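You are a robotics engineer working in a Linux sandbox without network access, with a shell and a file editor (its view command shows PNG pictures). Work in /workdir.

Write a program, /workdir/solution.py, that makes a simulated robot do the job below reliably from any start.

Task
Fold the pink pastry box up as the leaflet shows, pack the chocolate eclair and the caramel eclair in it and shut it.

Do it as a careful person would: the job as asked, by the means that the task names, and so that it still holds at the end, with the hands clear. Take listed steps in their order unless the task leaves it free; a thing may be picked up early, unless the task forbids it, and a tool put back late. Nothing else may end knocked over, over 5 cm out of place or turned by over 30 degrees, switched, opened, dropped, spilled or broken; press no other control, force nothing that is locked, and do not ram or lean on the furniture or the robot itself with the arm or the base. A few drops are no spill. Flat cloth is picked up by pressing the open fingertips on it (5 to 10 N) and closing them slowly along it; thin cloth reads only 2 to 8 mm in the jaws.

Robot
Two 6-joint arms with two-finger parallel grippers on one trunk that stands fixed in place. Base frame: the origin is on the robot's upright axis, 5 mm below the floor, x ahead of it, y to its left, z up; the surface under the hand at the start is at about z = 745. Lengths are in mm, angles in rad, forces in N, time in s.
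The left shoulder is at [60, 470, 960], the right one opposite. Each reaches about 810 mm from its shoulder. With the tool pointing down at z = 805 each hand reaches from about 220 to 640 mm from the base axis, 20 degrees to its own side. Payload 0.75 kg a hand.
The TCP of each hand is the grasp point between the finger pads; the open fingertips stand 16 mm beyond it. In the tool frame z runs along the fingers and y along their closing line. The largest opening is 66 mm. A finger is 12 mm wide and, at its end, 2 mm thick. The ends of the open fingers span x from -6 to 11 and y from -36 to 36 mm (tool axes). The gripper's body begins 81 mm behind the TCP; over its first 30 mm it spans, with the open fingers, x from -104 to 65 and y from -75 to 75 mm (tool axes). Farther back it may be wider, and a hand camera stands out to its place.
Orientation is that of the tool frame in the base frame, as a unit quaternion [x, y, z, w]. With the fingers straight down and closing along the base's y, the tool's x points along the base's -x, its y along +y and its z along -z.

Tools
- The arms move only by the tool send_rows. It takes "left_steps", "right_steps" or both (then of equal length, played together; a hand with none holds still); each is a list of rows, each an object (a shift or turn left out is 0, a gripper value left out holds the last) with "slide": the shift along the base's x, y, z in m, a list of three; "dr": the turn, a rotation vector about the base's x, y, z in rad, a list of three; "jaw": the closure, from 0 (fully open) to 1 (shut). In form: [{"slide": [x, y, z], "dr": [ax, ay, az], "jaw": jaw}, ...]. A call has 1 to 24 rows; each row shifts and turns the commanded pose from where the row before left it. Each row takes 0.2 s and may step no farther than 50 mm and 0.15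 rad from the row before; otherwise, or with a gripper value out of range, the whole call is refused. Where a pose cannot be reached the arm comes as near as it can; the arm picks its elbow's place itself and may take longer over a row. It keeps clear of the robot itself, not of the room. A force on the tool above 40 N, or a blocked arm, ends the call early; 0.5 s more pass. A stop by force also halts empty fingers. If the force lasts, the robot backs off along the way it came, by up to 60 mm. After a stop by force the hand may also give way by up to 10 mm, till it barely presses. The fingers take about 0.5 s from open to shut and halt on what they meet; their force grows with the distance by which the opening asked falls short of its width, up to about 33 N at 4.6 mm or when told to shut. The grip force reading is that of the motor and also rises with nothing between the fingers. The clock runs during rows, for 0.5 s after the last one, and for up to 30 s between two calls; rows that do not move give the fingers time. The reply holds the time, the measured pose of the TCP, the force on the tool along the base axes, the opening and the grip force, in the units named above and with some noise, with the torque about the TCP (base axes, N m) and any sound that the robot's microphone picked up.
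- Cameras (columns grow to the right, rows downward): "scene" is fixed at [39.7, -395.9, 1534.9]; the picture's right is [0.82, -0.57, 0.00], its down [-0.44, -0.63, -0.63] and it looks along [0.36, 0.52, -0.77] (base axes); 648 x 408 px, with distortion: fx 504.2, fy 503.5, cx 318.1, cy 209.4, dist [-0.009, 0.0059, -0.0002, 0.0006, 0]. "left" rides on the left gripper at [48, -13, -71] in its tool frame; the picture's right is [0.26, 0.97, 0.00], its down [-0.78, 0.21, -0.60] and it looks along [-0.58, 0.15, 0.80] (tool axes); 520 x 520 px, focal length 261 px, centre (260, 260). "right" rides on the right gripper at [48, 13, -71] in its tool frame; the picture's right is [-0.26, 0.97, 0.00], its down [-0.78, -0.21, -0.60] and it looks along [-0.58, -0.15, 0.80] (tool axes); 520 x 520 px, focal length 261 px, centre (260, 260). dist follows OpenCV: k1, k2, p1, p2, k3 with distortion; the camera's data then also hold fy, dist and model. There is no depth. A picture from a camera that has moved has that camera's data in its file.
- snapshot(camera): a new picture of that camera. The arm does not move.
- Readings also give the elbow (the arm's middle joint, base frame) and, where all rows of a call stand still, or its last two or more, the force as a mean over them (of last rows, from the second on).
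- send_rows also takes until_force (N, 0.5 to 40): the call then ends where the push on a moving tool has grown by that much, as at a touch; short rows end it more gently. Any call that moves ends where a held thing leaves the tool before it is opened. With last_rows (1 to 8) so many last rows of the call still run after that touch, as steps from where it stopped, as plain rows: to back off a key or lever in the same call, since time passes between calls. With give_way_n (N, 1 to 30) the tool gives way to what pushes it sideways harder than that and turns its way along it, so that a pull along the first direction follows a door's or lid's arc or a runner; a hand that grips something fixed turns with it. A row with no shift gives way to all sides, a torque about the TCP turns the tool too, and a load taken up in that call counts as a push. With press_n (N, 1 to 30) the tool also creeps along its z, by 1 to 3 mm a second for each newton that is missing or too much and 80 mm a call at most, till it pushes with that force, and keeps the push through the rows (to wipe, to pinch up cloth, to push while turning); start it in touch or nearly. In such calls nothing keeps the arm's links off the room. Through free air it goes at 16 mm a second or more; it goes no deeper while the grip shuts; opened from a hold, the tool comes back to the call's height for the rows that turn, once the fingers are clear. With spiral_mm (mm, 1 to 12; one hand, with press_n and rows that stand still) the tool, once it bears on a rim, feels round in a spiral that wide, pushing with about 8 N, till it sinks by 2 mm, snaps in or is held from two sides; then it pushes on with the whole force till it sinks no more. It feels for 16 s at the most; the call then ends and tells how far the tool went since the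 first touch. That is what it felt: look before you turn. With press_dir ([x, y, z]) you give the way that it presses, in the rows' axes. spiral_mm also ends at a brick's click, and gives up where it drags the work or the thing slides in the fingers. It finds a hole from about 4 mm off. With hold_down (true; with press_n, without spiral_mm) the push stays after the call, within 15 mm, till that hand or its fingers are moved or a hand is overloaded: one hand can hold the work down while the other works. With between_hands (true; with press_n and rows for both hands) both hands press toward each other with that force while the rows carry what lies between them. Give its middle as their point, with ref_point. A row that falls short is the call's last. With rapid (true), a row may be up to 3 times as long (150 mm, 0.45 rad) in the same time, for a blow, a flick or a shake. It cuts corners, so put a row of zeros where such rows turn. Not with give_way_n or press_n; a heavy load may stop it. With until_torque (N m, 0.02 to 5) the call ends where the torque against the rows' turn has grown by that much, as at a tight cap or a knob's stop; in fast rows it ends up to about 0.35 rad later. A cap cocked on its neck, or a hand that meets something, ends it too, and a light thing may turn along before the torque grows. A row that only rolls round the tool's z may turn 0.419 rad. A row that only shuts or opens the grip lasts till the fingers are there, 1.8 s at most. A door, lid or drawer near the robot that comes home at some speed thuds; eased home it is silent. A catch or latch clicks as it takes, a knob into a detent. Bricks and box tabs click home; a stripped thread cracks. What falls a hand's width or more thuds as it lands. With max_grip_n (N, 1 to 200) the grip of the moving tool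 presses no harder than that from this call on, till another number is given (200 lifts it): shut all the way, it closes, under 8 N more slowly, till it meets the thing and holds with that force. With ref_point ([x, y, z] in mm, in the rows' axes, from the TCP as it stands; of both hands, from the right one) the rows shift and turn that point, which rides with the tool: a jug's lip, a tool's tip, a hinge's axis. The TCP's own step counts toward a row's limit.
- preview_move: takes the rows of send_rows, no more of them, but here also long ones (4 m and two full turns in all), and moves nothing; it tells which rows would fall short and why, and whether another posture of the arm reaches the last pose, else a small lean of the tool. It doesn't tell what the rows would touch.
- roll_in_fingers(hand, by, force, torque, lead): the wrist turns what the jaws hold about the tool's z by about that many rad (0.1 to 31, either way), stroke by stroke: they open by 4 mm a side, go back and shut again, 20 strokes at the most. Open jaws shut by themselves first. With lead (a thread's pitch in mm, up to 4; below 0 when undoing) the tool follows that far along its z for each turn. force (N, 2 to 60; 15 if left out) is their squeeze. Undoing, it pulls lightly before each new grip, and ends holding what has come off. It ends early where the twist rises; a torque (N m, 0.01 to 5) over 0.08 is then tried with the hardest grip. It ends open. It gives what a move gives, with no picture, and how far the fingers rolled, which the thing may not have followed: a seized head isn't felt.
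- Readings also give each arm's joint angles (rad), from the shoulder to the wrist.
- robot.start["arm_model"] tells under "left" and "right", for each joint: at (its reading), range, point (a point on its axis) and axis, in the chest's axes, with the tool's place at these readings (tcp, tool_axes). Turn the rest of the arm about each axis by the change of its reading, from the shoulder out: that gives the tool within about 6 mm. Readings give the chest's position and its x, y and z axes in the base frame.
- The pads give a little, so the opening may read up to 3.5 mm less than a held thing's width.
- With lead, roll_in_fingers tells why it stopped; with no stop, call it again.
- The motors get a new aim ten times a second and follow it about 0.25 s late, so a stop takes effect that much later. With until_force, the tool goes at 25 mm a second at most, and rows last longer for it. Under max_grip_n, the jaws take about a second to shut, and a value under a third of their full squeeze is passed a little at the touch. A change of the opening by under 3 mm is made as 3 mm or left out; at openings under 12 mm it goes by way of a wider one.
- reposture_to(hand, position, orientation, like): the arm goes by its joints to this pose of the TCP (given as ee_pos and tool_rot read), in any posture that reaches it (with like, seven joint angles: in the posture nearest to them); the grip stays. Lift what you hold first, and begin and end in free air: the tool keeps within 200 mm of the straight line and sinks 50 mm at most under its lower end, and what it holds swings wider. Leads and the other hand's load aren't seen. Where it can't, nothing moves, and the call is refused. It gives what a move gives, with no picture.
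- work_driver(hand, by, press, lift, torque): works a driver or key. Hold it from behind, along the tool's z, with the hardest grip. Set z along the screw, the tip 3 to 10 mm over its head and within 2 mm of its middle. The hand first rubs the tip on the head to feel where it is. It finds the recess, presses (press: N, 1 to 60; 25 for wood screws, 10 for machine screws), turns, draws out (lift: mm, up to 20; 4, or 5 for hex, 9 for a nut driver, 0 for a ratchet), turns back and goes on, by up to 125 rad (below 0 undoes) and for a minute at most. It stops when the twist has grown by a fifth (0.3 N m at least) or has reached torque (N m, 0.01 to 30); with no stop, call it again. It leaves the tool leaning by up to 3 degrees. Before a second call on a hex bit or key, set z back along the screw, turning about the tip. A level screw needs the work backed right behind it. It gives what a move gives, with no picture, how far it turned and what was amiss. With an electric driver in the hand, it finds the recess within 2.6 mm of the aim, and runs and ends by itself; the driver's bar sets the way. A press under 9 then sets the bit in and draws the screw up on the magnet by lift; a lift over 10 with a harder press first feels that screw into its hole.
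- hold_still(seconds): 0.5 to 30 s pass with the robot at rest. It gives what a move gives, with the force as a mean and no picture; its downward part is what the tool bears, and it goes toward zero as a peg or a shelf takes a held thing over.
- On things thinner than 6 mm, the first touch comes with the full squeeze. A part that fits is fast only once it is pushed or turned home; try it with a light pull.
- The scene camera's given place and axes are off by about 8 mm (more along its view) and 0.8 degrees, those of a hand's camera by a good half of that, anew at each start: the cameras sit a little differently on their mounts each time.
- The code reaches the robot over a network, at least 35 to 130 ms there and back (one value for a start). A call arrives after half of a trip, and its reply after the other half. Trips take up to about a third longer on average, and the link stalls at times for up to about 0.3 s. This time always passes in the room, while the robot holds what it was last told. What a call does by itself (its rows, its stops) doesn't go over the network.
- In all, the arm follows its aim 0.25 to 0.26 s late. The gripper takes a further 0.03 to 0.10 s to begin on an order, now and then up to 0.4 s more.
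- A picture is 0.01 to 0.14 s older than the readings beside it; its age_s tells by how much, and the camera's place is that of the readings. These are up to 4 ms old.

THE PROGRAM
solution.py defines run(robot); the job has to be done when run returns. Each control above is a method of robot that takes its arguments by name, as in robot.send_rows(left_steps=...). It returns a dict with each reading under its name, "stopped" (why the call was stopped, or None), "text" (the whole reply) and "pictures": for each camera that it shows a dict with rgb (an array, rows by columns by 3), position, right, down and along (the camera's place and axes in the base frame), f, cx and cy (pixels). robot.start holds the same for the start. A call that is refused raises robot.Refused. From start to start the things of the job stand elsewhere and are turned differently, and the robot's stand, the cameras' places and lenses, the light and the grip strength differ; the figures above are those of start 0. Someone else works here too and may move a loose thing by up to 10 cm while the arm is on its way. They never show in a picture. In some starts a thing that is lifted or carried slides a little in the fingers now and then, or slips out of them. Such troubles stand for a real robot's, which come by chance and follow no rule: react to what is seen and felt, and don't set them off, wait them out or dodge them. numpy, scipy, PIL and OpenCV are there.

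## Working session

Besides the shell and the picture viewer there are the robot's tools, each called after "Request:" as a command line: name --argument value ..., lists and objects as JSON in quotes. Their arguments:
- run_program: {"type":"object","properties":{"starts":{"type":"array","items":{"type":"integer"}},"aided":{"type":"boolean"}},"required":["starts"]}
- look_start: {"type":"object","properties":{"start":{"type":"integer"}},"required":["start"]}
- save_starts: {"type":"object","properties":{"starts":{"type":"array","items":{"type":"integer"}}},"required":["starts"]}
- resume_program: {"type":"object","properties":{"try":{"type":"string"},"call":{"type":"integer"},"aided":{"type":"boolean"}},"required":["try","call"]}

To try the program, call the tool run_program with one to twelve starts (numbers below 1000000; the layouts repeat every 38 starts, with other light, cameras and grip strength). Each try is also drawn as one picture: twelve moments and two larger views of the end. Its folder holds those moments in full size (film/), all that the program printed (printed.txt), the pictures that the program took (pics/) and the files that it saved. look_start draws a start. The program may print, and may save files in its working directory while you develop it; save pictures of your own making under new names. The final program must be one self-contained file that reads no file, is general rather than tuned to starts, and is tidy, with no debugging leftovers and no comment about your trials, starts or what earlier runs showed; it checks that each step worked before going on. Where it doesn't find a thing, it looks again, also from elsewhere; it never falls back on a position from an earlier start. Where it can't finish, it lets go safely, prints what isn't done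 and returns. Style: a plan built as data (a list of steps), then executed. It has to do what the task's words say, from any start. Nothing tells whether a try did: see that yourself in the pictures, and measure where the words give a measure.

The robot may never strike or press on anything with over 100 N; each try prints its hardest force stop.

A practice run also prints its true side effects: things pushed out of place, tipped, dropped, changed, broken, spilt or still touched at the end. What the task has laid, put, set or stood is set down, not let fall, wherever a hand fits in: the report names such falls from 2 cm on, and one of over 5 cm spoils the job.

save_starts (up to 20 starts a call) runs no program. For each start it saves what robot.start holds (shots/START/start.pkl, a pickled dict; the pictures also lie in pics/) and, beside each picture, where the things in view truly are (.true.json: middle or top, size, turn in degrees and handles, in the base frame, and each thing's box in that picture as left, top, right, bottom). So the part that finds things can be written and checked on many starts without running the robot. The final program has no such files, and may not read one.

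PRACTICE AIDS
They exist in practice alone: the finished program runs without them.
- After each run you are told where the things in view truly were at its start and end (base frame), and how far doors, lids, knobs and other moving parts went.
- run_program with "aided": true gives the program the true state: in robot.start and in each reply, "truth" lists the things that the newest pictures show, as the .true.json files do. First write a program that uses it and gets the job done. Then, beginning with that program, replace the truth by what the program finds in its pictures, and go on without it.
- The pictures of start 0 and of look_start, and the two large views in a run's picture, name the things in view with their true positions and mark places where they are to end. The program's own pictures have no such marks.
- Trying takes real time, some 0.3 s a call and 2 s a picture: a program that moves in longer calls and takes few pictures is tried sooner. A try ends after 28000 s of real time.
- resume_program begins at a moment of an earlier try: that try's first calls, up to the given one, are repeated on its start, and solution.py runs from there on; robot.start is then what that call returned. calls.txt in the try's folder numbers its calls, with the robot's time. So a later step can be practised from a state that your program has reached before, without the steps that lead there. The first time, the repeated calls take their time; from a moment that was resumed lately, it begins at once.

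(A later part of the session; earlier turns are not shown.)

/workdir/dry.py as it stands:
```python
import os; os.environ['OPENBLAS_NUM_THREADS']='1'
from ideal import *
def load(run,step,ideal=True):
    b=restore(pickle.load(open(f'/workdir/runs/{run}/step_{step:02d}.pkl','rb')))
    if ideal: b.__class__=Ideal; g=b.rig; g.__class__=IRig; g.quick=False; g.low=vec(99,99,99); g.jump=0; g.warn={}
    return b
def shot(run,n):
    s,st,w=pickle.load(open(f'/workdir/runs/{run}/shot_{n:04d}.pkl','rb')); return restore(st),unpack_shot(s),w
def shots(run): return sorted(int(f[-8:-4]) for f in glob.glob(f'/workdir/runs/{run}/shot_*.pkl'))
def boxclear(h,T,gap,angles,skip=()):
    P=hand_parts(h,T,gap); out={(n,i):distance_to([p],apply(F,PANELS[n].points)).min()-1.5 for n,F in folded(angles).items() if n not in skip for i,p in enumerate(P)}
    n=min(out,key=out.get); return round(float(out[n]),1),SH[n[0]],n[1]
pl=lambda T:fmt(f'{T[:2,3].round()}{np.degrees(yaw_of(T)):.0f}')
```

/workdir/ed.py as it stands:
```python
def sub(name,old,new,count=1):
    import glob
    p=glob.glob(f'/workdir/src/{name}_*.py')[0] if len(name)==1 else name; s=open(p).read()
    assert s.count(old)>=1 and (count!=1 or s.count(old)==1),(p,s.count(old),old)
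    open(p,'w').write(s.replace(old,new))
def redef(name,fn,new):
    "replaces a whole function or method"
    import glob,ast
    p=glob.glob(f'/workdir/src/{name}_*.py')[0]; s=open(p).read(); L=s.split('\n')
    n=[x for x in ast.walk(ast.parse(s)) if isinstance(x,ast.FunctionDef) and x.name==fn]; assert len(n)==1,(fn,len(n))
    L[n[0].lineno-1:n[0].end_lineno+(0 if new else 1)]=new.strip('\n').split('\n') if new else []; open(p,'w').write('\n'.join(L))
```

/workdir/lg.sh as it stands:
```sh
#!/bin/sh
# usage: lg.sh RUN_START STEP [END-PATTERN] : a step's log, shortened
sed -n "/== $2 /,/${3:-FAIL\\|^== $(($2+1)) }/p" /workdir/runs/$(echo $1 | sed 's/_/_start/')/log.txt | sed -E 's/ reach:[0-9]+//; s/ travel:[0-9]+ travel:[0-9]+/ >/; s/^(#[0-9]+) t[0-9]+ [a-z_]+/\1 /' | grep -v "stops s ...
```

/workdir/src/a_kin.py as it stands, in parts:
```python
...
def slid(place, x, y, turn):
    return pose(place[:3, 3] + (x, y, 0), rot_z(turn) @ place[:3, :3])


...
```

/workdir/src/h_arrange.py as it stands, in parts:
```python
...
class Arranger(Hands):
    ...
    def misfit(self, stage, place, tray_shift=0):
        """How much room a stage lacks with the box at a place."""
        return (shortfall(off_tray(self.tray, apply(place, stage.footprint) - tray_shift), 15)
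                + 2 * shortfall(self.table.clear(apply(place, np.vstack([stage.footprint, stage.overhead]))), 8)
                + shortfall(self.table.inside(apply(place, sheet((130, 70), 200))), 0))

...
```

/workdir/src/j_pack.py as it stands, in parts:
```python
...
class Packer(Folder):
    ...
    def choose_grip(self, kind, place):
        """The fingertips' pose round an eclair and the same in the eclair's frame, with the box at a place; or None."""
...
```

```bash
cd /workdir && cat src/h_arrange.py
```

```text
# ---------------------------------------------------------------- making room

def outline(*names):
    return EDGE_POINTS[np.isin(EDGE_PANEL, [NAMES.index(name) for name in names])][::6] * (1, 1, 0)


Stage = namedtuple("Stage", "footprint overhead stations")
Stage.__doc__ = "What a stage of the job needs free on the table and above it, and the places (x, y, degrees) that suit both arms."
STAGES = {
    "flat": Stage(outline(*NAMES), np.vstack([block((-280, -200, -120), (255,), (0,)), block((140, 210), (185,), (0,))]),
                  ((345, 60, -82), (335, 88, -82), (360, 85, -89), (318, 60, -80), (355, 20, -82), (320, 20, -80), (320, -20, -80))),
    "walls": Stage(np.vstack([outline(*(name for name in NAMES if "lid" not in lineage(name))), block((240,), (-60, -20, 20), (0,))]),
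                   block((-200, 0, 200), (135,), (0,)),
                   ((395, 50, -90), (395, 95, -92), (400, 135, -94), (395, 0, -88), (378, 50, -90), (378, 0, -90))),
    "wings": Stage(sheet((200, 140), 20), block((-120, 120), (150,), (0,)), ((352, 0, -90),)),
    "lid": Stage(sheet((200, 140), 20), block((-120, 120), (150,), (0,)), ((382, 0, -92), (388, 25, -97))),
}
BALANCE = vec(0, 40, 0)
TRAY_SCALE = vec(1, 1, 80)


def off_tray(tray, points):
    return (np.abs(apply(inv(tray), points)[..., :2]) - TRAY[0] / 2).max(-1)


def shortfall(room, needed):
    return np.maximum(needed - room, 0).max(-1)


class Arranger(Hands):
    """Finds places at which both arms can work on the box, and slides the tray and the blank accordingly."""

    def __init__(self, robot):
        super().__init__(robot)
        self.places = {}
        self.tray_moved = np.zeros(3)

    def misfit(self, stage, place, tray_shift=0):
        """How much room a stage lacks with the box at a place."""
        return (shortfall(off_tray(self.tray, apply(place, stage.footprint) - tray_shift), 15)
                + 2 * shortfall(self.table.clear(apply(place, np.vstack([stage.footprint, stage.overhead]))), 8)
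                + shortfall(self.table.inside(apply(place, sheet((130, 70), 200))), 0))

    def choose_places(self):
        """Chooses the box's place for each stage; gives the shift of the tray that makes room for them all."""
        shifts = block(np.arange(-160, 161, 10), np.arange(-260, 101, 10), (0,))
        rim, middles = apply(self.tray, sheet(TRAY, 45)) + shifts[:, None], self.tray[:3, 3] + shifts
        blank, length = apply(self.place, STAGES["flat"].footprint), np.linalg.norm(shifts, axis=1)
        cost = length + 80 * (length > 0) + 20 * (
            shortfall(self.table.inside(rim), -8) + shortfall(self.table.clear(rim), 10)
            + np.max([shortfall(off_tray(self.tray, blank - part * shifts[:, None]), 8 * part) for part in (0.3, 0.6, 1)], 0)
            + np.maximum(np.linalg.norm((middles - shoulder(RIGHT))[:, :2], axis=1) - 535, 0) + np.maximum(300 - middles[:, 0], 0))
        options = {}
        for name, stage in STAGES.items():
            places = [pose((x, y, self.height), rot_z(np.radians(yaw))) for x, y, yaw in stage.stations]
            options[name] = places, np.array([12 * rank + 20 * self.misfit(stage, T, shifts[:, None]) for rank, T in enumerate(places)])
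            cost += options[name][1].min(0)
        self.places = {name: places[costs[:, cost.argmin()].argmin()] for name, (places, costs) in options.items()}
        return shifts[cost.argmin()]

    def can_reach(self, hand, T, gap):
        """Whether a hand gets to a pose with its body clear of the robot's stand and of the leaflet."""
        body = hand_parts(hand, T, gap)[2:]
        return (any(0.55 < q[2] < 2.75 for q in self.rig.arms[hand].postures(T, 0.15)) and STAND.distance(points_of(body)).min() > 10
                and distance_to(body, self.table.fence(self.height)).min(initial=99) > 10)

    def slide_tray(self, by):
        """Pinches the tray's rim where the fingers stay farthest from the eclairs, and slides it by (x, y, turn)."""
        move = slid(self.tray, *by) @ inv(self.tray)
        eclairs = np.vstack([np.zeros((1, 3))] + [apply(T, sheet(ECLAIR, 8)) for T in self.eclairs.values()])
        grips = []
        for quarter, along, tilt, camera in block(range(4), (0, -30, 30), (5, 20, 35, -12), (-1, 1)):
            T = self.tray @ pose(R=rot_z(quarter * np.pi / 2)) @ pose((TRAY[int(quarter) % 2] / 2 - 1, along, 5), tool(180, tilt, (0, camera, 0)))
            room = min(distance_to(hand_parts(RIGHT, T, 26), eclairs).min(), 14)
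            grips.append((abs(tilt - 12) + abs(along) / 3 - 5 * room + 10 * T[:3, 0] @ unit(T[:3, 3] - shoulder(RIGHT)), T))
        grip = next((T for _, T in sorted(grips, key=lambda grip: grip[0])
                     if self.can_reach(RIGHT, T, 26) and self.can_reach(RIGHT, move @ T, 26)), None)
        if grip is None:
            raise Failure("the tray's rim is out of reach")
        end = move @ grip
        self.travel(RIGHT, pose(45 * UP) @ grip, 26, [grip, end])
        self.rig.trace({RIGHT: [Key(pose(10 * UP) @ grip), Key(grip, None, -2 * UP), Key(grip, 0, -UP)]}, 30)
        self.check_grip(RIGHT, "tray")
        self.rig.trace({RIGHT: [Key(end, None, -UP)]}, 50)
        self.rig.trace({RIGHT: [Key(end, 20), Key(pose(45 * UP) @ end)]}, 50)
        self.follow_tray(move)

    def follow_tray(self, move=np.eye(4)):
        """Finds the tray after the robot has moved it, and takes note of how far it went."""
        before, self.tray = self.tray, move @ self.tray
        try:
            self.look_at_tray()
        finally:
            x, y, turn = difference(self.tray, before)[[0, 1, 5]]
            self.tray_moved += (x, y, wrap(4 * turn) / 4)

    def move_tray(self, wanted):
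        """Slides the tray by what wanted() asks for, until that is next to nothing."""
        for _ in range(3):
            by = wanted()
            if np.linalg.norm(by * TRAY_SCALE) < 15:
                return
            self.slide_tray(by)
        raise Failure("the tray does not follow the hand")

    def make_room(self):
        self.look_at_tray()
        self.move_tray(self.choose_places)

    def return_tray(self):
        if np.linalg.norm(self.tray_moved * TRAY_SCALE) > 28:
            self.look_at_tray()
            self.clear_way()
            self.move_tray(lambda: -self.tray_moved)

    def clear_way(self):
        """Pushes the shut box along until it is out of the tray's way home."""
        way, R = [slid(self.tray, *-part * self.tray_moved) for part in (0.5, 1)], inward(RIGHT, 40, -UP)
        for _ in range(5):
            need = next((d for d in range(0, 250, 10)
                         if all(off_tray(T, apply(self.place, sheet((170, 110), 15) - (d, 0, 0))).min() > 10 for T in way)), 250)
            if not need:
                return
            stroke = min(need + 10, 90)
            self.stand_by(LEFT, aside=400)
            self.reach(RIGHT, pose((100, 0, 70), R), 60)
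            self.go(RIGHT, *(at((x, 0, z), R) for x, z in ((100, 22), (88 - stroke, 22), (105 - stroke, 25), (105 - stroke, 80))), speed=40)
            self.place = self.place @ pose((-stroke, 0, 0))
            self.look(RIGHT, spread=10, anew=True)
        raise Failure("the box stays in the tray's way")

    def next_stop(self, goal):
        """The end of one stroke on the blank's cheapest way to a place, round the tray and the leaflet."""
        shape, steps, home = (21, 33, 36), vec(20, 20, np.pi / 18), (7, 12, 0)
        origin = goal @ pose(BALANCE)
        points = STAGES["flat"].footprint[::2] - BALANCE
        shifts = block(np.arange(shape[0]) - home[0], np.arange(shape[1]) - home[1], (0,)) * 20
        cost = np.zeros(shape)
        for k in range(shape[2]):
            moved = apply(slid(origin, 0, 0, k * steps[2]), points) + shifts[:, None]
            room = off_tray(self.tray, moved)
            cost[..., k] = (shortfall(room, 15) + shortfall(room, 80) / 15 + shortfall(self.table.clear(moved), 15)
                            + shortfall(moved[..., 0], 160) / 4
                            + shortfall(self.table.inside(moved.mean(1, keepdims=True)), 70)).reshape(shape[:2]) / 3
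        moves = block(*[(-1, 0, 1)] * 3).astype(int)
        lengths, to_go = np.linalg.norm(moves, axis=1), np.full(shape, 1e6)
        for _ in range(50):
            to_go = grey_erosion(to_go, structure=-lengths.reshape(3, 3, 3), mode="wrap") + cost
            to_go[home], to_go[[0, -1]], to_go[:, [0, -1]] = 0, 1e6, 1e6
        cell = (difference(self.place @ pose(BALANCE), origin)[[0, 1, 5]] / steps).round().astype(int) + home
        for _ in range(3):
            cell += moves[(to_go[tuple(((cell + moves) % shape).T)] + 0.99 * lengths).argmin()]
        return slid(origin, *(cell - home) * steps) @ pose(-BALANCE)

    def footholds(self, hand, stop):
        """Spots well inside the blank on which a hand can press all along a stroke, each with the tool's axes."""
        for spot in [(x, 0, 0) for x in range(-150, 151, 50)] + [(0, y, 0) for y in (-50, 60, 110, 160, 200)]:
            ends = [apply(T, spot) for T in (self.place, stop)]
            for tilt, turn in ((30, 0), (42, 0), (15, 0), (25, -50), (5, 0)):
                R = rolled_tool(heading_to(hand, np.mean(ends, 0)) + turn * SIDE[hand], tilt, 0)
                if all(self.table.inside(p[None])[0] > 15 and self.can_reach(hand, pose(p + 5 * UP, R), 0) for p in ends):
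                    yield vec(*spot), R
                    break

    def stroke_to(self, stop):
        """The fingertips' tracks that drag the blank to a stop: of both hands where they can reach it, else of one."""
        holds = {hand: list(self.footholds(hand, stop)) for hand in HANDS}
        choices = [(200 + np.linalg.norm(hold[0] - BALANCE), {hand: hold}) for hand in HANDS for hold in holds[hand]]
        choices += [(np.linalg.norm((a[0] + b[0]) / 2 - BALANCE) - min(np.linalg.norm(a[0] - b[0]), 220), {LEFT: a, RIGHT: b})
                    for a in holds[LEFT] for b in holds[RIGHT] if min(T[1, :3] @ (a[0] - b[0]) for T in (self.place, stop)) > 90]
        way = [blend(self.place, stop, t) for t in (0, 0.4, 0.8, 1.15)]
        for _, choice in sorted(choices, key=lambda c: c[0]):
            tracks = {hand: [resting_on(*apply(T, spot + CARD * UP), R) for T in way] for hand, (spot, R) in choice.items()}
            if len(tracks) == 1 or all(hands_apart(*(hand_parts(hand, tracks[hand][i], 0) for hand in HANDS)) > 25 for i in (0, -1)):
                return tracks
        return {}

    def slide_blank(self):
        """Drags the flat blank under pressing fingertips: two of them steer it, one only draws it nearer."""
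        for _ in range(20):
            off = difference(self.places["flat"], self.place)
            if np.linalg.norm(off[:2]) < 9 and abs(off[5]) < 0.045:
                return
            stop = self.next_stop(self.places["flat"])
            tracks = self.stroke_to(stop)
            if len(tracks) < 2:
                shift = apply(stop, BALANCE) - apply(self.place, BALANCE)
                stop = pose(shift if shift @ unit(off[:3]) > 30 else 45 * unit(off[:3])) @ self.place
                tracks = self.stroke_to(stop)
            if not tracks:
                raise Failure("the flat box is out of reach")
            for hand in HANDS:
                self.stand_by(hand)
            for hand, poses in tracks.items():
                self.travel(hand, pose(15 * UP) @ poses[0], 0, poses)
            self.rig.trace({hand: [Key(poses[0]), *(Key(T, None, -6 * UP) for T in poses), Key(poses[-1]), Key(pose(30 * UP) @ poses[-1])]
                            for hand, poses in tracks.items()}, 50)
            self.rig.trace({hand: [Key(poses[-1] @ pose((0, 0, -120)), OPEN)] for hand, poses in tracks.items()}, 120)
            self.place = stop
            self.look(*HANDS, spread=15)
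            if off_tray(self.tray, apply(self.place, STAGES["flat"].footprint)).min() < 5:
                self.stand_by(LEFT)
                self.follow_tray()
        raise Failure("the flat box does not follow the hands")
```

```bash
cd /workdir && python - <<'EOF'
from dry import *
run='065_start148'
print(shots(run))
for n in (54,):
    b,s,w=shot(run,n); pr(w,pl(b.tray),b.height,{k:pl(v) for k,v in b.eclairs.items()})
    for k,t in THINGS.items():
        if 'tray' in k or 'clair' in k: pr(k,t)
b,s,w=shot(run,62); pr(w,pl(b.tray))
EOF
grep -E "slide_tray" runs/06[345]_start*/log.txt | grep -E "slide_tray:8[34] \||slide_tray:84" | sed -E 's/.*start([0-9]+).*\| /\1 /' | head -40; cat src/g_hands.py | sed -n 1,110p
```

```text
[5, 6, 7, 10, 12, 14, 17, 19, 21, 23, 25, 27, 29, 32, 34, 36, 38, 39, 42, 43, 45, 47, 49, 51, 54, 62, 63, 64, 69, 70, 71, 73, 81, 82, 83, 88, 89, 90, 92, 96, 97, 98]
make_room:109 look_at_tray:194 [526 -191]-2 738.9642195831937 {'chocolate': '[562 -193]85', 'caramel': '[486 -188]-91'}
chocolate eclair {'name': 'chocolate eclair', 'centre': [558.0, -196.0, 757.0], 'size': [101.0, 35.0, 25.0], 'yaw': -95.0, 'tilt': 0, 'foot_top_z': [744.0, 770.0]}
caramel eclair {'name': 'caramel eclair', 'centre': [482.0, -192.0, 757.0], 'size': [101.0, 36.0, 25.0], 'yaw': -91.0, 'tilt': 0, 'foot_top_z': [744.0, 769.0]}
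white eclair tray {'name': 'white eclair tray', 'centre': [520.0, -194.0, 744.0], 'size': [170.0, 160.0, 8.0], 'yaw': 177.0, 'tilt': 0, 'foot_top_z': [740.0, 748.0]}
recover:48 view:50 [525 -192]-2
103 r[450 49 6] e[0.7 0.3 0.9] F[-1 -0 0] g2.7
103 r[435 -38 6] e[-0.8 0.1 0.7] F[-0 1 1] g2.2
104 r[324 -229 4] e[1.1 -1 -1.3] F[1 -2 6] g3.8
104 r[391 117 6] e[0.1 0.7 0.6] F[-1 5 2] g2.3
109 r[344 180 5] e[0.3 -0.4 0.5] F[-2 1 -0] g3.1
76 r[186 139 4] e[1.3 -0.5 -1.2] F[-1 0 1] g2.2
77 r[155 -137 4] e[-0.6 0.6 -0.8] F[-1 -7 1] g3.5
78 r[-326 -273 4] e[-0 -1.7 -0.8] F[-3 2 1] g2.6
82 r[286 -162 6] e[-0.1 0.6 0.7] F[0 0 1] g2.1
82 r[314 -95 5] e[2.3 0.2 0.3] F[0 2 2] g2.1
91 r[316 50 4] e[0.9 -1.4 -1] F[1 -3 0] g3.0
91 r[205 63 4] e[-0.1 0.5 -0.8] F[1 2 8] g2.3
96 r[247 131 5] e[-0.5 1.6 0] F[-1 2 4] g3.0
96 r[405 -61 4] e[-0.4 -0.5 -1.1] F[-1 -0 6] g2.3
98 r[439 -50 5] e[1.4 -0 0.1] F[-2 5 4] g2.3
98 r[346 -32 4] e[1.2 1.1 -1.2] F[-1 2 7] g2.3
123 r[257 262 3] e[1.7 -1 -1.9] F[1 0 0] g3.5
123 r[161 115 5] e[2.8 -2.5 0.2] F[1 -3 0] g2.4
125 r[404 143 4] e[0.5 -1.9 -1] F[-1 -0 1] g3.8
125 r[316 109 5] e[1.1 -1.1 -0.3] F[2 -4 6] g2.4
126 r[300 283 5] e[0.7 0.2 -0.3] F[-1 1 -1] g3.2
126 r[224 25 4] e[1.7 -0.5 -0.7] F[0 0 7] g2.4
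130 r[212 96 3] e[-0.5 -0.1 -2.1] F[-1 0 8] g3.3
130 r[171 61 4] e[0.1 -0.4 -1] F[-3 2 8] g2.2
143 r[326 48 5] e[1.6 -1.2 -0.3] F[0 1 2] g2.3
143 r[165 57 5] e[2.5 -1.5 -0.5] F[-1 0 6] g2.4
145 r[413 -188 5] e[0.9 -0.6 -0.5] F[-1 0 0] g3.6
145 r[366 81 5] e[0.8 -1.6 -0.1] F[-0 -1 0] g2.4
148 r[186 387 7] e[1.8 1.5 2.2] F[4 -4 2] g0.0
148 r[184 386 8] e[0.6 0.3 2.9] F[1 -0 1] g0.0
148 r[186 388 8] e[2.9 0.5 2.7] F[2 -2 1] g0.0
149 r[322 238 4] e[0.9 -0.9 -1.4] F[2 -3 2] g3.4
151 r[323 86 5] e[0.3 1 0.4] F[1 -4 -0] g3.6
151 r[283 102 6] e[1.2 0.3 0.8] F[0 -2 1] g2.5


# ---------------------------------------------------------------- holding and carrying

FRONTWARD = vec(0, -1, 0)
LID_HELD = -10


def at(p, R, gap=None, force=(0, 0, 0)):
    return Key(pose(p, R), gap, force)


def finger_at(p, R, toward, gap, force=(0, 0, 0)):
    """The key that puts at p the one fingertip that lies toward a direction."""
    return at(p - R[:, 1] * np.sign(R[:, 1] @ toward) * gap / 2, R, gap, force)


def inward(hand, tilt, camera_side):
    """Tool axes that lean from a hand's own side toward the middle of the box."""
    return tool(90 - 90 * SIDE[hand], tilt, camera_side)


def resting_on(x, y, z, R):
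    """The pose at which the shut fingers just touch a level face."""
    return pose((x, y, z - points_of(hand_parts(LEFT, pose(R=R), 0)[:2])[:, 2].min()), R)


def touching(name, angles, spot, R, gap=0, finger=0):
    """The pose at which a finger (-1 or 1; 0 for both) touches a panel's outer face near a spot of the flat blank."""
    frame, panel = folded(angles)[name], PANELS[name]
    start, card = apply(frame, (*spot, 0)) - R[:, 1] * finger * gap / 2, apply(frame, panel.points - UP * CARD / 2)
    near, far = -3, 40
    for _ in range(9):
        middle = (near + far) / 2
        parts = [part for part, side in zip(hand_parts(LEFT, pose(start - frame[:3, 2] * middle, R), gap), (-1, 1)) if side != -finger]
        points = np.minimum(apply(inv(frame), points_of(parts)), (np.inf, np.inf, CARD / 2))
        near, far = (middle, far) if min(distance_to(parts, card).min(), panel.solid.distance(points).min()) < 0 else (near, middle)
    return pose(start - frame[:3, 2] * far, R)


class Hands(Bench):
    """Moves given in the box frame, and the ways in which one hand steadies the box for the other."""

    def __init__(self, robot):
        super().__init__(robot)
        self.holding = dict.fromkeys(HANDS)
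        self.locked = set()

    def frame(self, name, **angles):
        return folded({**self.angles, **angles})[name]

    def here(self, hand):
        return inv(self.place) @ self.rig.goal(hand)

    def reach(self, hand, T, gap=OPEN, later=()):
        """Takes a hand to a pose by a clear way, in a posture that suits the keys that come later."""
        self.travel(hand, self.place @ T, gap, [self.place @ key.T for key in later])

    def together(self, tracks, speed=60, rows=1):
        self.rig.trace({hand: [Key(self.place @ key.T, key.gap, self.place[:3, :3] @ key.force) for key in keys]
                        for hand, keys in tracks.items()}, speed, rows)

    def go(self, hand, *keys, speed=60, rows=1):
        """Moves one hand. If the other one pins the box down, it braces against this one's push."""
        tracks, other = {hand: keys}, OTHER[hand]
        if self.holding[other] == "down":
            tracks[other] = [Key(self.here(other), None, (-0.6 * key.force[0], -0.6 * key.force[1], self.rig.force[other][2])) for key in keys]
        self.together(tracks, speed, rows)

    def shift(self, hand, by=(0, 0, 0), gap=None, force=(0, 0, 0), speed=60, rows=1):
        self.go(hand, Key(pose(by) @ self.here(hand), gap, force), speed=speed, rows=rows)

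    def draw_back(self, hand, by):
        self.shift(hand, -by * self.here(hand)[:3, 2], speed=80)

    def sinking(self, hand):
        """How much higher the fingertips rest than they were told to."""
        return self.rig.tip(hand)[2, 3] - self.rig.goal(hand)[2, 3]

    def check_grip(self, hand, what, plies=1):
        self.rig.wait(0.4)
        if not (0.7, 2.4, 5.9)[plies - 1] < self.rig.gap(hand) < 3 * plies + 5:
            raise Failure(f"the {hand} hand has no hold of the {what} (opening {self.rig.gap(hand):.1f})")

    def pin_down(self, hand, x, y, R, newtons=16):
        self.let_go(hand)
        T = resting_on(x, y, CARD, R)
        self.reach(hand, pose(15 * UP) @ T, 0)
        self.go(hand, Key(T), Key(T, None, -newtons * UP), speed=40)
        self.holding[hand] = "down"

    def hold_front(self, hand, aside):
        """Pinches the upright front wall from above and leans on it."""
        if self.holding[hand] != "front":
            self.let_go(hand)
            lean = rot((np.radians(90 - self.angles["front"]), 0, 0))
            T = pose(apply(self.frame("front"), (-SIDE[hand] * aside, -88, CARD / 2)), lean @ inward(hand, 45, UP))
            upright = at((-SIDE[hand] * aside, -51.5, 38), inward(hand, 45, UP))
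            self.reach(hand, pose(40 * lean[:, 2]) @ T, 24, [Key(T), upright])
            self.go(hand, Key(T), Key(T, 0))
            self.holding[hand] = "front"
            self.check_grip(hand, "front wall")
            self.go(hand, upright)
            self.shift(hand, force=-7 * UP, rows=2)

    def lid_grip(self, hand, x, before=CARD, behind=0.0, force=0, **angles):
        """The key of a hand that reaches round the lid from its side, its fingertips so far before and behind the outer face."""
        s = -SIDE[hand]
        T = self.frame("lid", **angles) @ pose((s * x, 163, (before - behind) / 2), axes_from((-s * sin(68), -cos(68), 0), (0, 1, 0)))
        return Key(T, before + behind if before > CARD else 0, (-s * force, 0, 0))
```

```bash
cd /workdir && python - <<'EOF'
from ed import *
sub('h','Key(grip, None, -2 * UP), Key(grip, 0, -UP)]}, 30)','Key(grip, None, -6 * UP), Key(grip, 0, -2 * UP)]}, 30)')
EOF
cat src/j_pack.py; sed -n 1,62p src/e_things.py; sed -n '/== 15/,$p' runs/065_start149/out.txt | cut -c1-170 | head -30
```

```text
# ---------------------------------------------------------------- packing

GENTLE = 4
GRIPS = [pose((0, 0, 9 - ECLAIR[2] / 2), rot_y(np.radians(tilt)) @ axes_from(-UP, (1, 0, 0))) for tilt in (12, 22, 0)]
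Berth = namedtuple("Berth", "y lean above")
Berth.__doc__ = "Where an eclair lies across the floor, by how many degrees the hand leans away from the lid, and the height of release."
REAR, FORE = Berth(25, 20, 5), Berth(-13, 0, 4)
ON_FLOOR = (CARD + ECLAIR[2] / 2) * UP


class Packer(Folder):
    """Takes the eclairs from the tray to the box."""

    def laid(self, kind):
        """The pose in the box at which an eclair is let go: the first one at the rear, the second one beside it."""
        y, lean, above = REAR if kind == KINDS[0] or self.packed.get(KINDS[0], 0) < 0 else FORE
        return pose(ON_FLOOR + (0, y, above), rot((np.radians(lean), 0, 0)))

    def lies_in_box(self, kind):
        for anew in (False, True):
            self.look(RIGHT, LEFT, spread=8, anew=anew)
            found = find_eclair(self.view(RIGHT), kind, self.place @ pose(ON_FLOOR), 36)
            if found is not None and apart(found, self.place) < 60:
                self.packed[kind] = (inv(self.place) @ found)[1, 3]
                return True
        return False

    def choose_grip(self, kind, place):
        """The fingertips' pose round an eclair and the same in the eclair's frame, with the box at a place; or None."""
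        box = box_points(place, self.angles)
        for T in sorted((slid(self.eclairs[kind], 0, 0, turn) for turn in (0, np.pi)), key=lambda T: T[:3, 0] @ (T[:3, 3] - shoulder(RIGHT))):
            for grip in GRIPS:
                picks = [pose(up * UP) @ T @ grip for up in (0, 35, 70)]
                lays = [place @ self.laid(kind) @ pose(up * UP) @ grip for up in (0, 70)]
                if (all(self.can_reach(RIGHT, P, OPEN) for P in picks + lays)
                        and all(distance_to(hand_parts(RIGHT, P, OPEN), box).min() > 15 for P in picks)):
                    return picks[0], grip
        return None

    def place_box_for(self, kind):
        """Has the box stand where the hand gets round the eclair and into the box; best where that holds for both."""
        shifts = sorted(block(range(-40, 41, 20), range(-20, 141, 20)), key=np.linalg.norm)
        places = [self.place] + [slid(self.places["wings"], x, y, 0) for x, y in shifts]
        for kinds in (list(self.eclairs), [kind]):
            for place in places:
                if (place is self.place or self.misfit(STAGES["wings"], place) < 8) and all(self.choose_grip(k, place) for k in kinds):
                    return self.bring(place)
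        raise Failure(f"the {kind} eclair is out of reach")

    def hover(self, kind):
        """Brings the open hand over an eclair, until a look from there shows it where it was expected; gives the grip."""
        for _ in range(6):
            if kind not in self.eclairs:
                self.eclairs[kind] = self.locate_eclair(kind)
            choice = self.choose_grip(kind, self.place)
            if self.holding[LEFT] or not choice:
                self.place_box_for(kind)
                continue
            self.travel(RIGHT, pose(60 * UP) @ choice[0], OPEN, [self.place @ self.laid(kind) @ pose(70 * UP) @ choice[1]])
            before, grip = choice[0] @ inv(choice[1]), choice[1]
            found = self.eclairs[kind] = find_eclair(self.view(RIGHT, hide_box=True), kind, before, 50)
            if found is None:
                del self.eclairs[kind]
            elif apart(found, before) < 8 and found[:3, 0] @ before[:3, 0] > 0.99:
                return grip
        raise Failure(f"the {kind} eclair cannot be made out")

    def check_load(self, kind):
        if not 22 < self.rig.gap(RIGHT) < 42:
            self.rig.loads[RIGHT] = []
            raise Failure(f"the {kind} eclair is not in the fingers")

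    def pick_up(self, kind):
        grip = self.hover(kind)
        T = self.eclairs.pop(kind) @ grip
        self.rig.trace({RIGHT: [Key(pose(35 * UP) @ T, 56), Key(T)]}, 50)
        self.rig.grip(RIGHT, 0, GENTLE)
        self.rig.wait(0.6)
        self.rig.loads[RIGHT] = [Solid(apply(inv(grip), block(*np.outer(ECLAIR, (-0.5, 0.5)))))]
        self.rig.trace({RIGHT: [Key(pose(40 * UP) @ T)]})
        return T, grip

    def release_at(self, T, up):
        """Lowers what the right hand holds to a pose, opens a little and leaves by the same way."""
        self.rig.trace({RIGHT: [Key(pose(20 * up) @ T)]}, 50)
        self.rig.trace({RIGHT: [Key(T)]}, 25)
        self.rig.grip(RIGHT, self.rig.gap(RIGHT) + 6, GENTLE)
        self.rig.loads[RIGHT] = []
        self.rig.wait(0.6)
        self.rig.trace({RIGHT: [Key(pose(70 * up) @ T)]}, 50)

    def carry_over(self, kind):
        """Takes an eclair from where it lies to its berth; it goes back if the way there fails."""
        source, grip = self.pick_up(kind)
        above = self.laid(kind) @ pose(70 * UP) @ grip
        try:
            self.check_load(kind)
            self.reach(RIGHT, above, 0)
            before = self.place
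            self.glance()
            if apart(self.place, before) > 8:
                self.reach(RIGHT, above, 0)
            self.check_load(kind)
        except Failure:
            if self.rig.loads[RIGHT]:
                self.travel(RIGHT, pose(40 * UP) @ source, 0)
                self.release_at(source, UP)
            raise
        berth = self.place @ self.laid(kind)
        self.release_at(berth @ grip, berth[:3, 2])
        self.go(RIGHT, Key(pose((0, -15, 100)) @ grip))
        self.rig.grip(RIGHT, OPEN, 200)

    def pack(self, kind):
        """An eclair that has slipped out of the fingers is looked for in the box first."""
        if kind in self.eclairs or not self.lies_in_box(kind):
            self.carry_over(kind)
            if not self.lies_in_box(kind):
                raise Failure(f"the {kind} eclair does not lie in the box")


# ---------------------------------------------------------------- seeing the eclairs, the tray and the table

KINDS = ("chocolate", "caramel")
ECLAIR = vec(101, 35, 25)
TRAY = vec(170, 160, 8)
ON_TRAY = (4 + ECLAIR[2] / 2) * UP
CELL = 4.0


def sheet(size, step):
    """A grid of points over a rectangle."""
    return block(*(np.linspace(-s / 2, s / 2, 1 + int(np.ceil(s / step))) for s in size[:2]), (0,))


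def closed(mask, width):
    """A mask with its gaps up to a width filled in."""
    return cv2.morphologyEx(mask.astype(np.float32), cv2.MORPH_CLOSE, np.ones((int(width) | 1,) * 2))


def find_eclair(view, kind, place, reach):
    """The pose of an eclair's middle, with x along it, within reach of a place at that height; or None."""
    points = sheet(ECLAIR + 20, 4)
    depth = ECLAIR[1] / 2 - np.hypot(np.maximum(np.abs(points[:, 0]) - (ECLAIR[0] - ECLAIR[1]) / 2, 0), points[:, 1])
    body, icing = np.clip((depth + 2) / 4, -1, 1), depth > 8
    red, green, blue = cv2.split(view.rgb)
    golden = green + 15 > 1.6 * (blue + 15)
    brown = (green < 60) & (red > 1.1 * green + 3) & (view.magenta < 32) & ~golden
    brown = closed(brown, 7) * closed(view.pinkness < PINK, 16 * view.focal[0] / apart(view.T, place))
    shape = (2 * np.maximum(golden, brown) - 1) * (1 - view.hidden)
    colour = (golden - brown) * (1 if kind == "caramel" else -1) * (1 - view.hidden)

    def score(points):
        pixels = view.pixels(points)
        return sample(shape, pixels) @ body / np.abs(body).sum() + 0.5 * sample(colour, pixels[:, icing]).mean(1)

    best, found = search(score, points, place, reach, np.pi / 2, 12, 5)
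    return found if best > 0.9 else None


def find_tray(view, place, reach):
    """The tray's pose within reach of a place on the table, from its rim, a band of lines between plain faces; or None."""
    along = np.linspace(-0.42, 0.42, 10)
    rim = np.vstack([block((-0.5, 0.5), along, (0.6,)), block(along, (-0.5, 0.5), (0.6,))])
    points = np.vstack([rim * TRAY + (np.abs(rim) == 0.5) * np.sign(rim) * offset for offset in np.arange(-11.5, 9, 2.5)])
    shade = np.where(view.hidden > 0, np.nan, np.log(view.light + 20))

    def score(points):
        profiles = sample(shade, view.pixels(points), np.nan).reshape(len(points), -1, len(rim))
        band = vec(-0.4, 0, 0.2, 0.25, 0.25, 0.2, 0, -0.4) @ np.tanh(np.abs(np.diff(profiles, axis=1)) / 0.06)
        return np.nansum(band, 1) / np.maximum(np.isfinite(band).sum(1), 0.7 * len(rim))

    best, found = search(score, points, place, reach, 0.1 + reach / 300, 5)
    return found if best > np.interp(apart(found, place), (4, 12), (0.28, 0.38)) else None


class Table:
    """A map of the table top. Only edges in its plane fall on the same cells in all views; they bound the free part."""

    CORNER = vec(120, -700)

== 15 pack the chocolate eclair call 354 t688 at [415 134]-88
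look#364 pack:119 carry_over:96 pick_up:76 hover:59 place_box_for:49 bring:168 look:185 1s sh0.65 n225 moved[-1 0]2 err[-4 0]2
look#374 pack:119 carry_over:102 0s BAD err[-4 0]2
look#384 pack:120 lies_in_box:23 look:179 1s sh0.60 n143 moved[0 2]1 err[-4 1]3
== 16 pack the caramel eclair call 386 t750 at [334 21]-87
look#390 pack:119 carry_over:96 pick_up:76 hover:59 place_box_for:49 bring:168 look:185 1s sh0.66 n231 moved[-1 -1]-1 err[-5 0]2
look#394 pack:119 carry_over:96 pick_up:76 hover:59 place_box_for:49 bring:168 look:185 1s sh0.66 n229 moved[0 -0]-0 err[-4 0]2
look#398 pack:119 carry_over:96 pick_up:76 hover:59 place_box_for:49 bring:168 look:185 1s sh0.64 n223 moved[-0 -0]-0 err[-4 -0]2
look#402 pack:119 carry_over:96 pick_up:76 hover:59 place_box_for:49 bring:168 look:185 1s sh0.65 n226 moved[0 0]0 err[-4 -0]2
look#406 pack:119 carry_over:96 pick_up:76 hover:59 place_box_for:49 bring:168 look:185 1s sh0.68 n237 moved[0 0]0 err[-4 0]2
look#410 pack:119 carry_over:96 pick_up:76 hover:59 place_box_for:49 bring:168 look:185 1s sh0.65 n219 moved[-0 -0]-0 err[-4 0]2
FAIL Failure('the caramel eclair cannot be made out') ['pack:119', 'carry_over:96', 'pick_up:76', 'hover:68']
look#417 recover:48 4s sh0.68 n293 moved[1 0]0 err[-3 0]2
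look#424 recover:48 find_box_again:186 1s BAD err[-3 0]2
look#431 recover:48 find_box_again:190 look:185 1s sh0.71 n356 moved[-1 -1]-1 err[-5 -1]1
recovery None
look#436 pack:119 carry_over:96 pick_up:76 hover:59 place_box_for:49 bring:168 look:185 1s sh0.68 n240 moved[1 1]1 err[-4 0]2
look#440 pack:119 carry_over:96 pick_up:76 hover:59 place_box_for:49 bring:168 look:185 1s sh0.67 n232 moved[-0 0]-0 err[-4 0]2
look#444 pack:119 carry_over:96 pick_up:76 hover:59 place_box_for:49 bring:168 look:185 1s sh0.67 n234 moved[-0 -0]-0 err[-5 0]2
look#448 pack:119 carry_over:96 pick_up:76 hover:59 place_box_for:49 bring:168 look:185 1s sh0.67 n235 moved[0 0]0 err[-4 0]2
look#452 pack:119 carry_over:96 pick_up:76 hover:59 place_box_for:49 bring:168 look:185 1s sh0.67 n235 moved[-0 -0]-0 err[-5 0]2
look#456 pack:119 carry_over:96 pick_up:76 hover:59 place_box_for:49 bring:168 look:185 1s sh0.66 n229 moved[0 -0]-0 err[-4 -0]2
FAIL Failure('the caramel eclair cannot be made out') ['pack:119', 'carry_over:96', 'pick_up:76', 'hover:68']
look#463 recover:48 4s sh0.68 n287 moved[0 0]-0 err[-4 0]2
look#470 recover:48 find_box_again:186 1s BAD err[-4 0]2
look#477 recover:48 find_box_again:190 look:185 1s sh0.74 n365 moved[-1 -1]-1 err[-5 -1]1
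recovery None
look#482 pack:119 carry_over:96 pick_up:76 hover:59 place_box_for:49 bring:168 look:185 1s sh0.67 n232 moved[1 1]1 err[-4 0]2
look#486 pack:119 carry_over:96 pick_up:76 hover:59 place_box_for:49 bring:168 look:185 1s sh0.67 n231 moved[-1 -0]-0 err[-4 0]2
look#490 pack:119 carry_over:96 pick_up:76 hover:59 place_box_for:49 bring:168 look:185 1s sh0.68 n237 moved[0 -0]0 err[-4 0]2
```

```bash
cd /workdir && sed -n 110,200p src/g_hands.py; sed -n 62,110p src/e_things.py; ./lg.sh 065_149 16 | cut -c1-200 | head -8; python - <<'EOF'
from dry import *
b,s,w=shot('065_start149',394); b2=load('065_start149',16,False); b.table=b2.table
pr(pl(b.place),{k:pl(v) for k,v in b.eclairs.items()},pl(b.tray),b.holding,{k:pl(v) for k,v in b.places.items()},{SH[k]:round(v) for k,v in b.angles.items()})
for y in range(-20,141,10):
    pr(y,[ (int(bool(b.choose_grip('caramel',slid(b.places['wings'],x,y,0)))),round(float(b.misfit(STAGES['wings'],slid(b.places['wings'],x,y,0))))) for x in range(-40,41,10)])
EOF
```

```text
        return Key(T, before + behind if before > CARD else 0, (-s * force, 0, 0))

    def hold_lid(self, hand):
        """Pinches the upright lid from the side. A wing that is folded up already is squeezed flat onto the lid."""
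        if self.holding[hand] in ("lid", "wing"):
            return
        self.let_go(hand)
        if self.angles[hand + " wing"] < 45:
            self.reach(hand, self.lid_grip(hand, 135).T, 40, [self.lid_grip(hand, 50)])
            self.go(hand, Key(self.lid_grip(hand, 50).T), self.lid_grip(hand, 50))
            self.holding[hand] = "lid"
            self.check_grip(hand, "lid")
        else:
            def pushing(angle, force):
                x = 73.5 + 33 * cos(angle) + 1.5 * sin(angle)
                return self.lid_grip(hand, x, 1.5 + 33 * sin(angle) - 1.5 * cos(angle), np.interp(x, (45, 60), (2, 13)), force)

            self.reach(hand, self.lid_grip(hand, 115, 38, 10).T, 48, [self.lid_grip(hand, 41), self.lid_grip(hand, 41, lid=5)])
            self.go(hand, self.lid_grip(hand, 95, 36, 13))
            self.holding[hand] = "wing"
            self.go(hand, *(pushing(angle, 3) for angle in range(70, 131, 15)), pushing(145, 2), pushing(160, 0), self.lid_grip(hand, 41), speed=40)
            self.expect(4, {hand + " wing": 172})
            self.check_grip(hand, "folded wing", 2)
        self.go(hand, Key(self.frame("lid", lid=LID_HELD) @ inv(self.frame("lid")) @ self.here(hand), None, -2 * UP))
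        self.expect(6, {"lid": LID_HELD})

    def let_go(self, hand):
        held, self.holding[hand] = self.holding[hand], None
        T = self.here(hand)
        if held == "down":
            self.go(hand, Key(T), Key(pose(25 * UP) @ T))
        elif held == "front":
            self.go(hand, Key(T), Key(T, 24))
            self.shift(hand, 40 * UP)
            if not self.locked:
                self.expect(15, {"front": 55})
        elif held == "lid":
            self.shift(hand, gap=32)
            self.go(hand, Key(self.lid_grip(hand, 135).T))
        elif held == "wing":
            self.go(hand, *(self.lid_grip(hand, *station) for station in ((43, 15, 3), (48, 32, 5), (55, 54, 12), (110, 54, 12))), speed=50)
            self.expect(12, {hand + " wing": 100})

    def carry(self, hand, place):
        """Slides the box by what the hand holds of it."""
        T, force = self.here(hand), self.rig.force[hand]
        if np.abs(difference(place, self.place) * WEIGHTS).max() > 6:
            self.go(hand, Key(T))
            self.place = place
            self.go(hand, Key(T), Key(T, None, force), speed=50)

    def bring(self, place):
        """Slides the folded box to a place by its front wall, lets go and looks at it."""
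        if np.abs(difference(self.place, place) * WEIGHTS).max() > 15:
            self.stand_by(RIGHT)
            self.hold_front(LEFT, 15)
            self.carry(LEFT, place)
        self.let_go(LEFT)
        self.look(RIGHT, LEFT, spread=8, anew=True)

    def release(self):
        """Lets go of everything and backs both hands off."""
        for hand in sorted(HANDS, key=lambda hand: bool(self.holding[hand])):
            if not self.holding[hand]:
                self.shift(hand, gap=min(self.rig.gap(hand) + 20, OPEN) if self.rig.gap(hand) > 1 else None)
                self.shift(hand, 25 * UP - 45 * self.here(hand)[:3, 2], speed=50)
            self.let_go(hand)

    def withdraw(self):
        """Takes both hands out of the box's way."""
        for hand in HANDS:
            self.rig.grip(hand, self.rig.opening[hand], 200)
            self.stand_by(hand)

    def find_box_again(self):
        """Finds out where the box is and how its creases stand, also when it has gone a long way."""
        if not self.glance(8):
            found = scan_box([self.view(camera) for camera in CAMERAS], self.place, self.angles, 300, np.pi)
            if apart(found, self.place) > 50:
                self.place = found
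            self.look(*HANDS, spread=12, anew=True)

    def __init__(self, views, height, covered):
        ground = block(np.arange(0, 720, CELL), np.arange(0, 1400, CELL), (0,)).reshape(180, 350, 3) + (*self.CORNER, height)
        slopes, pink = [], 0
        for view in views:
            pixels, ray = view.pixels(ground), ground - view.T[:3, 3]
            sharp = (sample(view.hidden, pixels, 1, 0) == 0) & ((ray**2).sum(2) < -6 * ray[..., 2] * view.focal[0])
            shade = np.where(sharp, np.log(sample(view.light, pixels) + 20), np.nan)
            slopes.append(np.dstack(np.gradient(shade)))
            pink = pink + (sample(view.magenta, pixels) > 35)
        slope = np.ma.median(np.ma.masked_invalid(slopes), 0)
        crisp = np.linalg.norm(slope.filled(0) - cv2.GaussianBlur(slope.filled(0), (0, 0), 2), axis=2)
        away = self.distances(np.vstack(covered))
        own = away < 20
        edges = cv2.dilate((((crisp > 0.028) | slope.mask[..., 0]) & ~own).astype(np.uint8), np.ones((3, 3)))
        _, labels, sizes, _ = cv2.connectedComponentsWithStats(edges)
        edges *= (sizes[:, 2:4].max(1) * CELL > 60)[labels]
        free = away < 8
        for points in covered:
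            sight_lines = np.linspace(self.cells(points.mean(0)), self.cells(ground), 80, dtype=np.float32)
            free |= sample(edges, sight_lines, 0, 0).max(0) == 0
        free = distance_transform_edt(distance_transform_edt(free) < 10) <= 10
        leaflet = ~free & (distance_transform_edt((pink < 2) | (away < 40)) * CELL < 90) & (ground[..., 0] > 380)
        self.inland = (distance_transform_edt(free) - distance_transform_edt(~free)) * CELL
        self.room = (distance_transform_edt(~leaflet) - distance_transform_edt(leaflet)) * CELL

    def cells(self, points):
        return (points[..., :2] - self.CORNER)[..., ::-1] / CELL

    def distances(self, points):
        """Each cell's distance from the nearest of the points."""
        empty = np.ones((180, 350), bool)
        columns, rows = np.clip(self.cells(points).round().astype(int), 0, (349, 179)).T
        empty[rows, columns] = False
        return distance_transform_edt(empty) * CELL

    def inside(self, points):
        """How far points lie inside the free part of the table."""
        return sample(self.inland, self.cells(points), -99)

    def clear(self, points):
        """How far points stay from the leaflet's foot."""
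        return sample(self.room, self.cells(points), 99)

    def fence(self, height):
        """Points that stand in for the leaflet, which leans away from the robot."""
        foot = np.argwhere((self.room < 0) & (self.room > -1.5 * CELL))[::5] * CELL + self.CORNER
        return np.vstack([np.c_[foot + (0.4 * up, 0), np.full(len(foot), height + up)] for up in range(0, 280, 30)])
== 16 pack the caramel eclair call 386 t750 at [334 21]-87
#387 :119 carry_over:96 pick_up:76 hover:59 place_box_for:49 bring:168 look:185 peer:73 > | r[10 -45 174] e[-0.1 -0.6 -0.6] F[-8 4 -0] g65.9
look#390 pack:119 carry_over:96 pick_up:76 hover:59 place_box_for:49 bring:168 look:185 1s sh0.66 n231 moved[-1 -1]-1 err[-5 0]2
#391 :119 carry_over:96 pick_up:76 hover:59 place_box_for:49 bring:168 look:185 peer:73 > |
look#394 pack:119 carry_over:96 pick_up:76 hover:59 place_box_for:49 bring:168 look:185 1s sh0.66 n229 moved[0 -0]-0 err[-4 0]2
#395 :119 carry_over:96 pick_up:76 hover:59 place_box_for:49 bring:168 look:185 peer:73 > | r[10 -45 174] e[-0.4 -1.1 -0.7] F[-7 4 -1] g65.9
look#398 pack:119 carry_over:96 pick_up:76 hover:59 place_box_for:49 bring:168 look:185 1s sh0.64 n223 moved[-0 -0]-0 err[-4 -0]2
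#399 :119 carry_over:96 pick_up:76 hover:59 place_box_for:49 bring:168 look:185 peer:73 > |
[333 22]-88 {'caramel': '[483 -156]-156'} [498 -193]-71 {'left': None, 'right': None} {'flat': '[335 88]-82', 'walls': '[400 135]-94', 'wings': '[352 0]-90', 'lid': '[382 0]-92'} {'F': 90, 'B': 90, 'lid': -22, 'flap': 0, 'lfe': 90, 'lbe': 90, 'lo': 90, 'lt': 90, 'li': 90, 'lw': 1, 'rfe': 90, 'rbe': 90, 'ro': 90, 'rt': 90, 'ri': 90, 'rw': 2}
-20 [(1, 0), (0, 0), (0, 0), (0, 3), (0, 6), (0, 10), (0, 13), (0, 16), (0, 19)]
-10 [(1, 0), (1, 0), (0, 0), (0, 0), (0, 0), (0, 0), (0, 3), (0, 7), (0, 10)]
0 [(1, 0), (1, 0), (0, 0), (0, 0), (0, 0), (0, 0), (0, 0), (0, 0), (0, 0)]
10 [(1, 0), (1, 0), (1, 0), (0, 0), (0, 0), (0, 0), (0, 0), (0, 0), (0, 0)]
20 [(1, 0), (1, 0), (1, 0), (0, 0), (0, 0), (0, 0), (0, 0), (0, 0), (0, 0)]
30 [(1, 0), (1, 0), (1, 0), (0, 0), (0, 0), (0, 0), (0, 0), (0, 0), (0, 0)]
40 [(1, 0), (1, 0), (1, 0), (1, 0), (1, 0), (0, 0), (0, 0), (0, 0), (1, 0)]
50 [(1, 0), (1, 0), (1, 0), (1, 0), (1, 0), (1, 0), (1, 0), (1, 0), (1, 0)]
60 [(1, 0), (1, 0), (1, 0), (1, 0), (1, 0), (1, 0), (1, 0), (1, 0), (1, 0)]
70 [(1, 0), (1, 0), (1, 0), (1, 0), (1, 0), (1, 0), (1, 0), (1, 0), (1, 0)]
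80 [(1, 0), (1, 0), (1, 0), (1, 0), (1, 0), (1, 0), (1, 0), (1, 0), (1, 0)]
90 [(1, 0), (1, 0), (1, 0), (1, 0), (1, 0), (1, 0), (1, 0), (1, 0), (1, 0)]
100 [(1, 0), (1, 0), (1, 0), (1, 0), (1, 0), (1, 0), (1, 0), (0, 0), (0, 0)]
110 [(1, 0), (1, 0), (1, 0), (1, 0), (1, 0), (1, 0), (0, 0), (0, 0), (0, 0)]
120 [(1, 0), (1, 0), (1, 0), (1, 0), (0, 0), (0, 0), (0, 0), (0, 0), (0, 0)]
130 [(1, 0), (1, 0), (0, 0), (0, 0), (0, 0), (0, 0), (0, 0), (0, 0), (0, 0)]
140 [(0, 0), (0, 0), (0, 0), (0, 0), (0, 0), (0, 0), (0, 0), (0, 0), (0, 0)]
```

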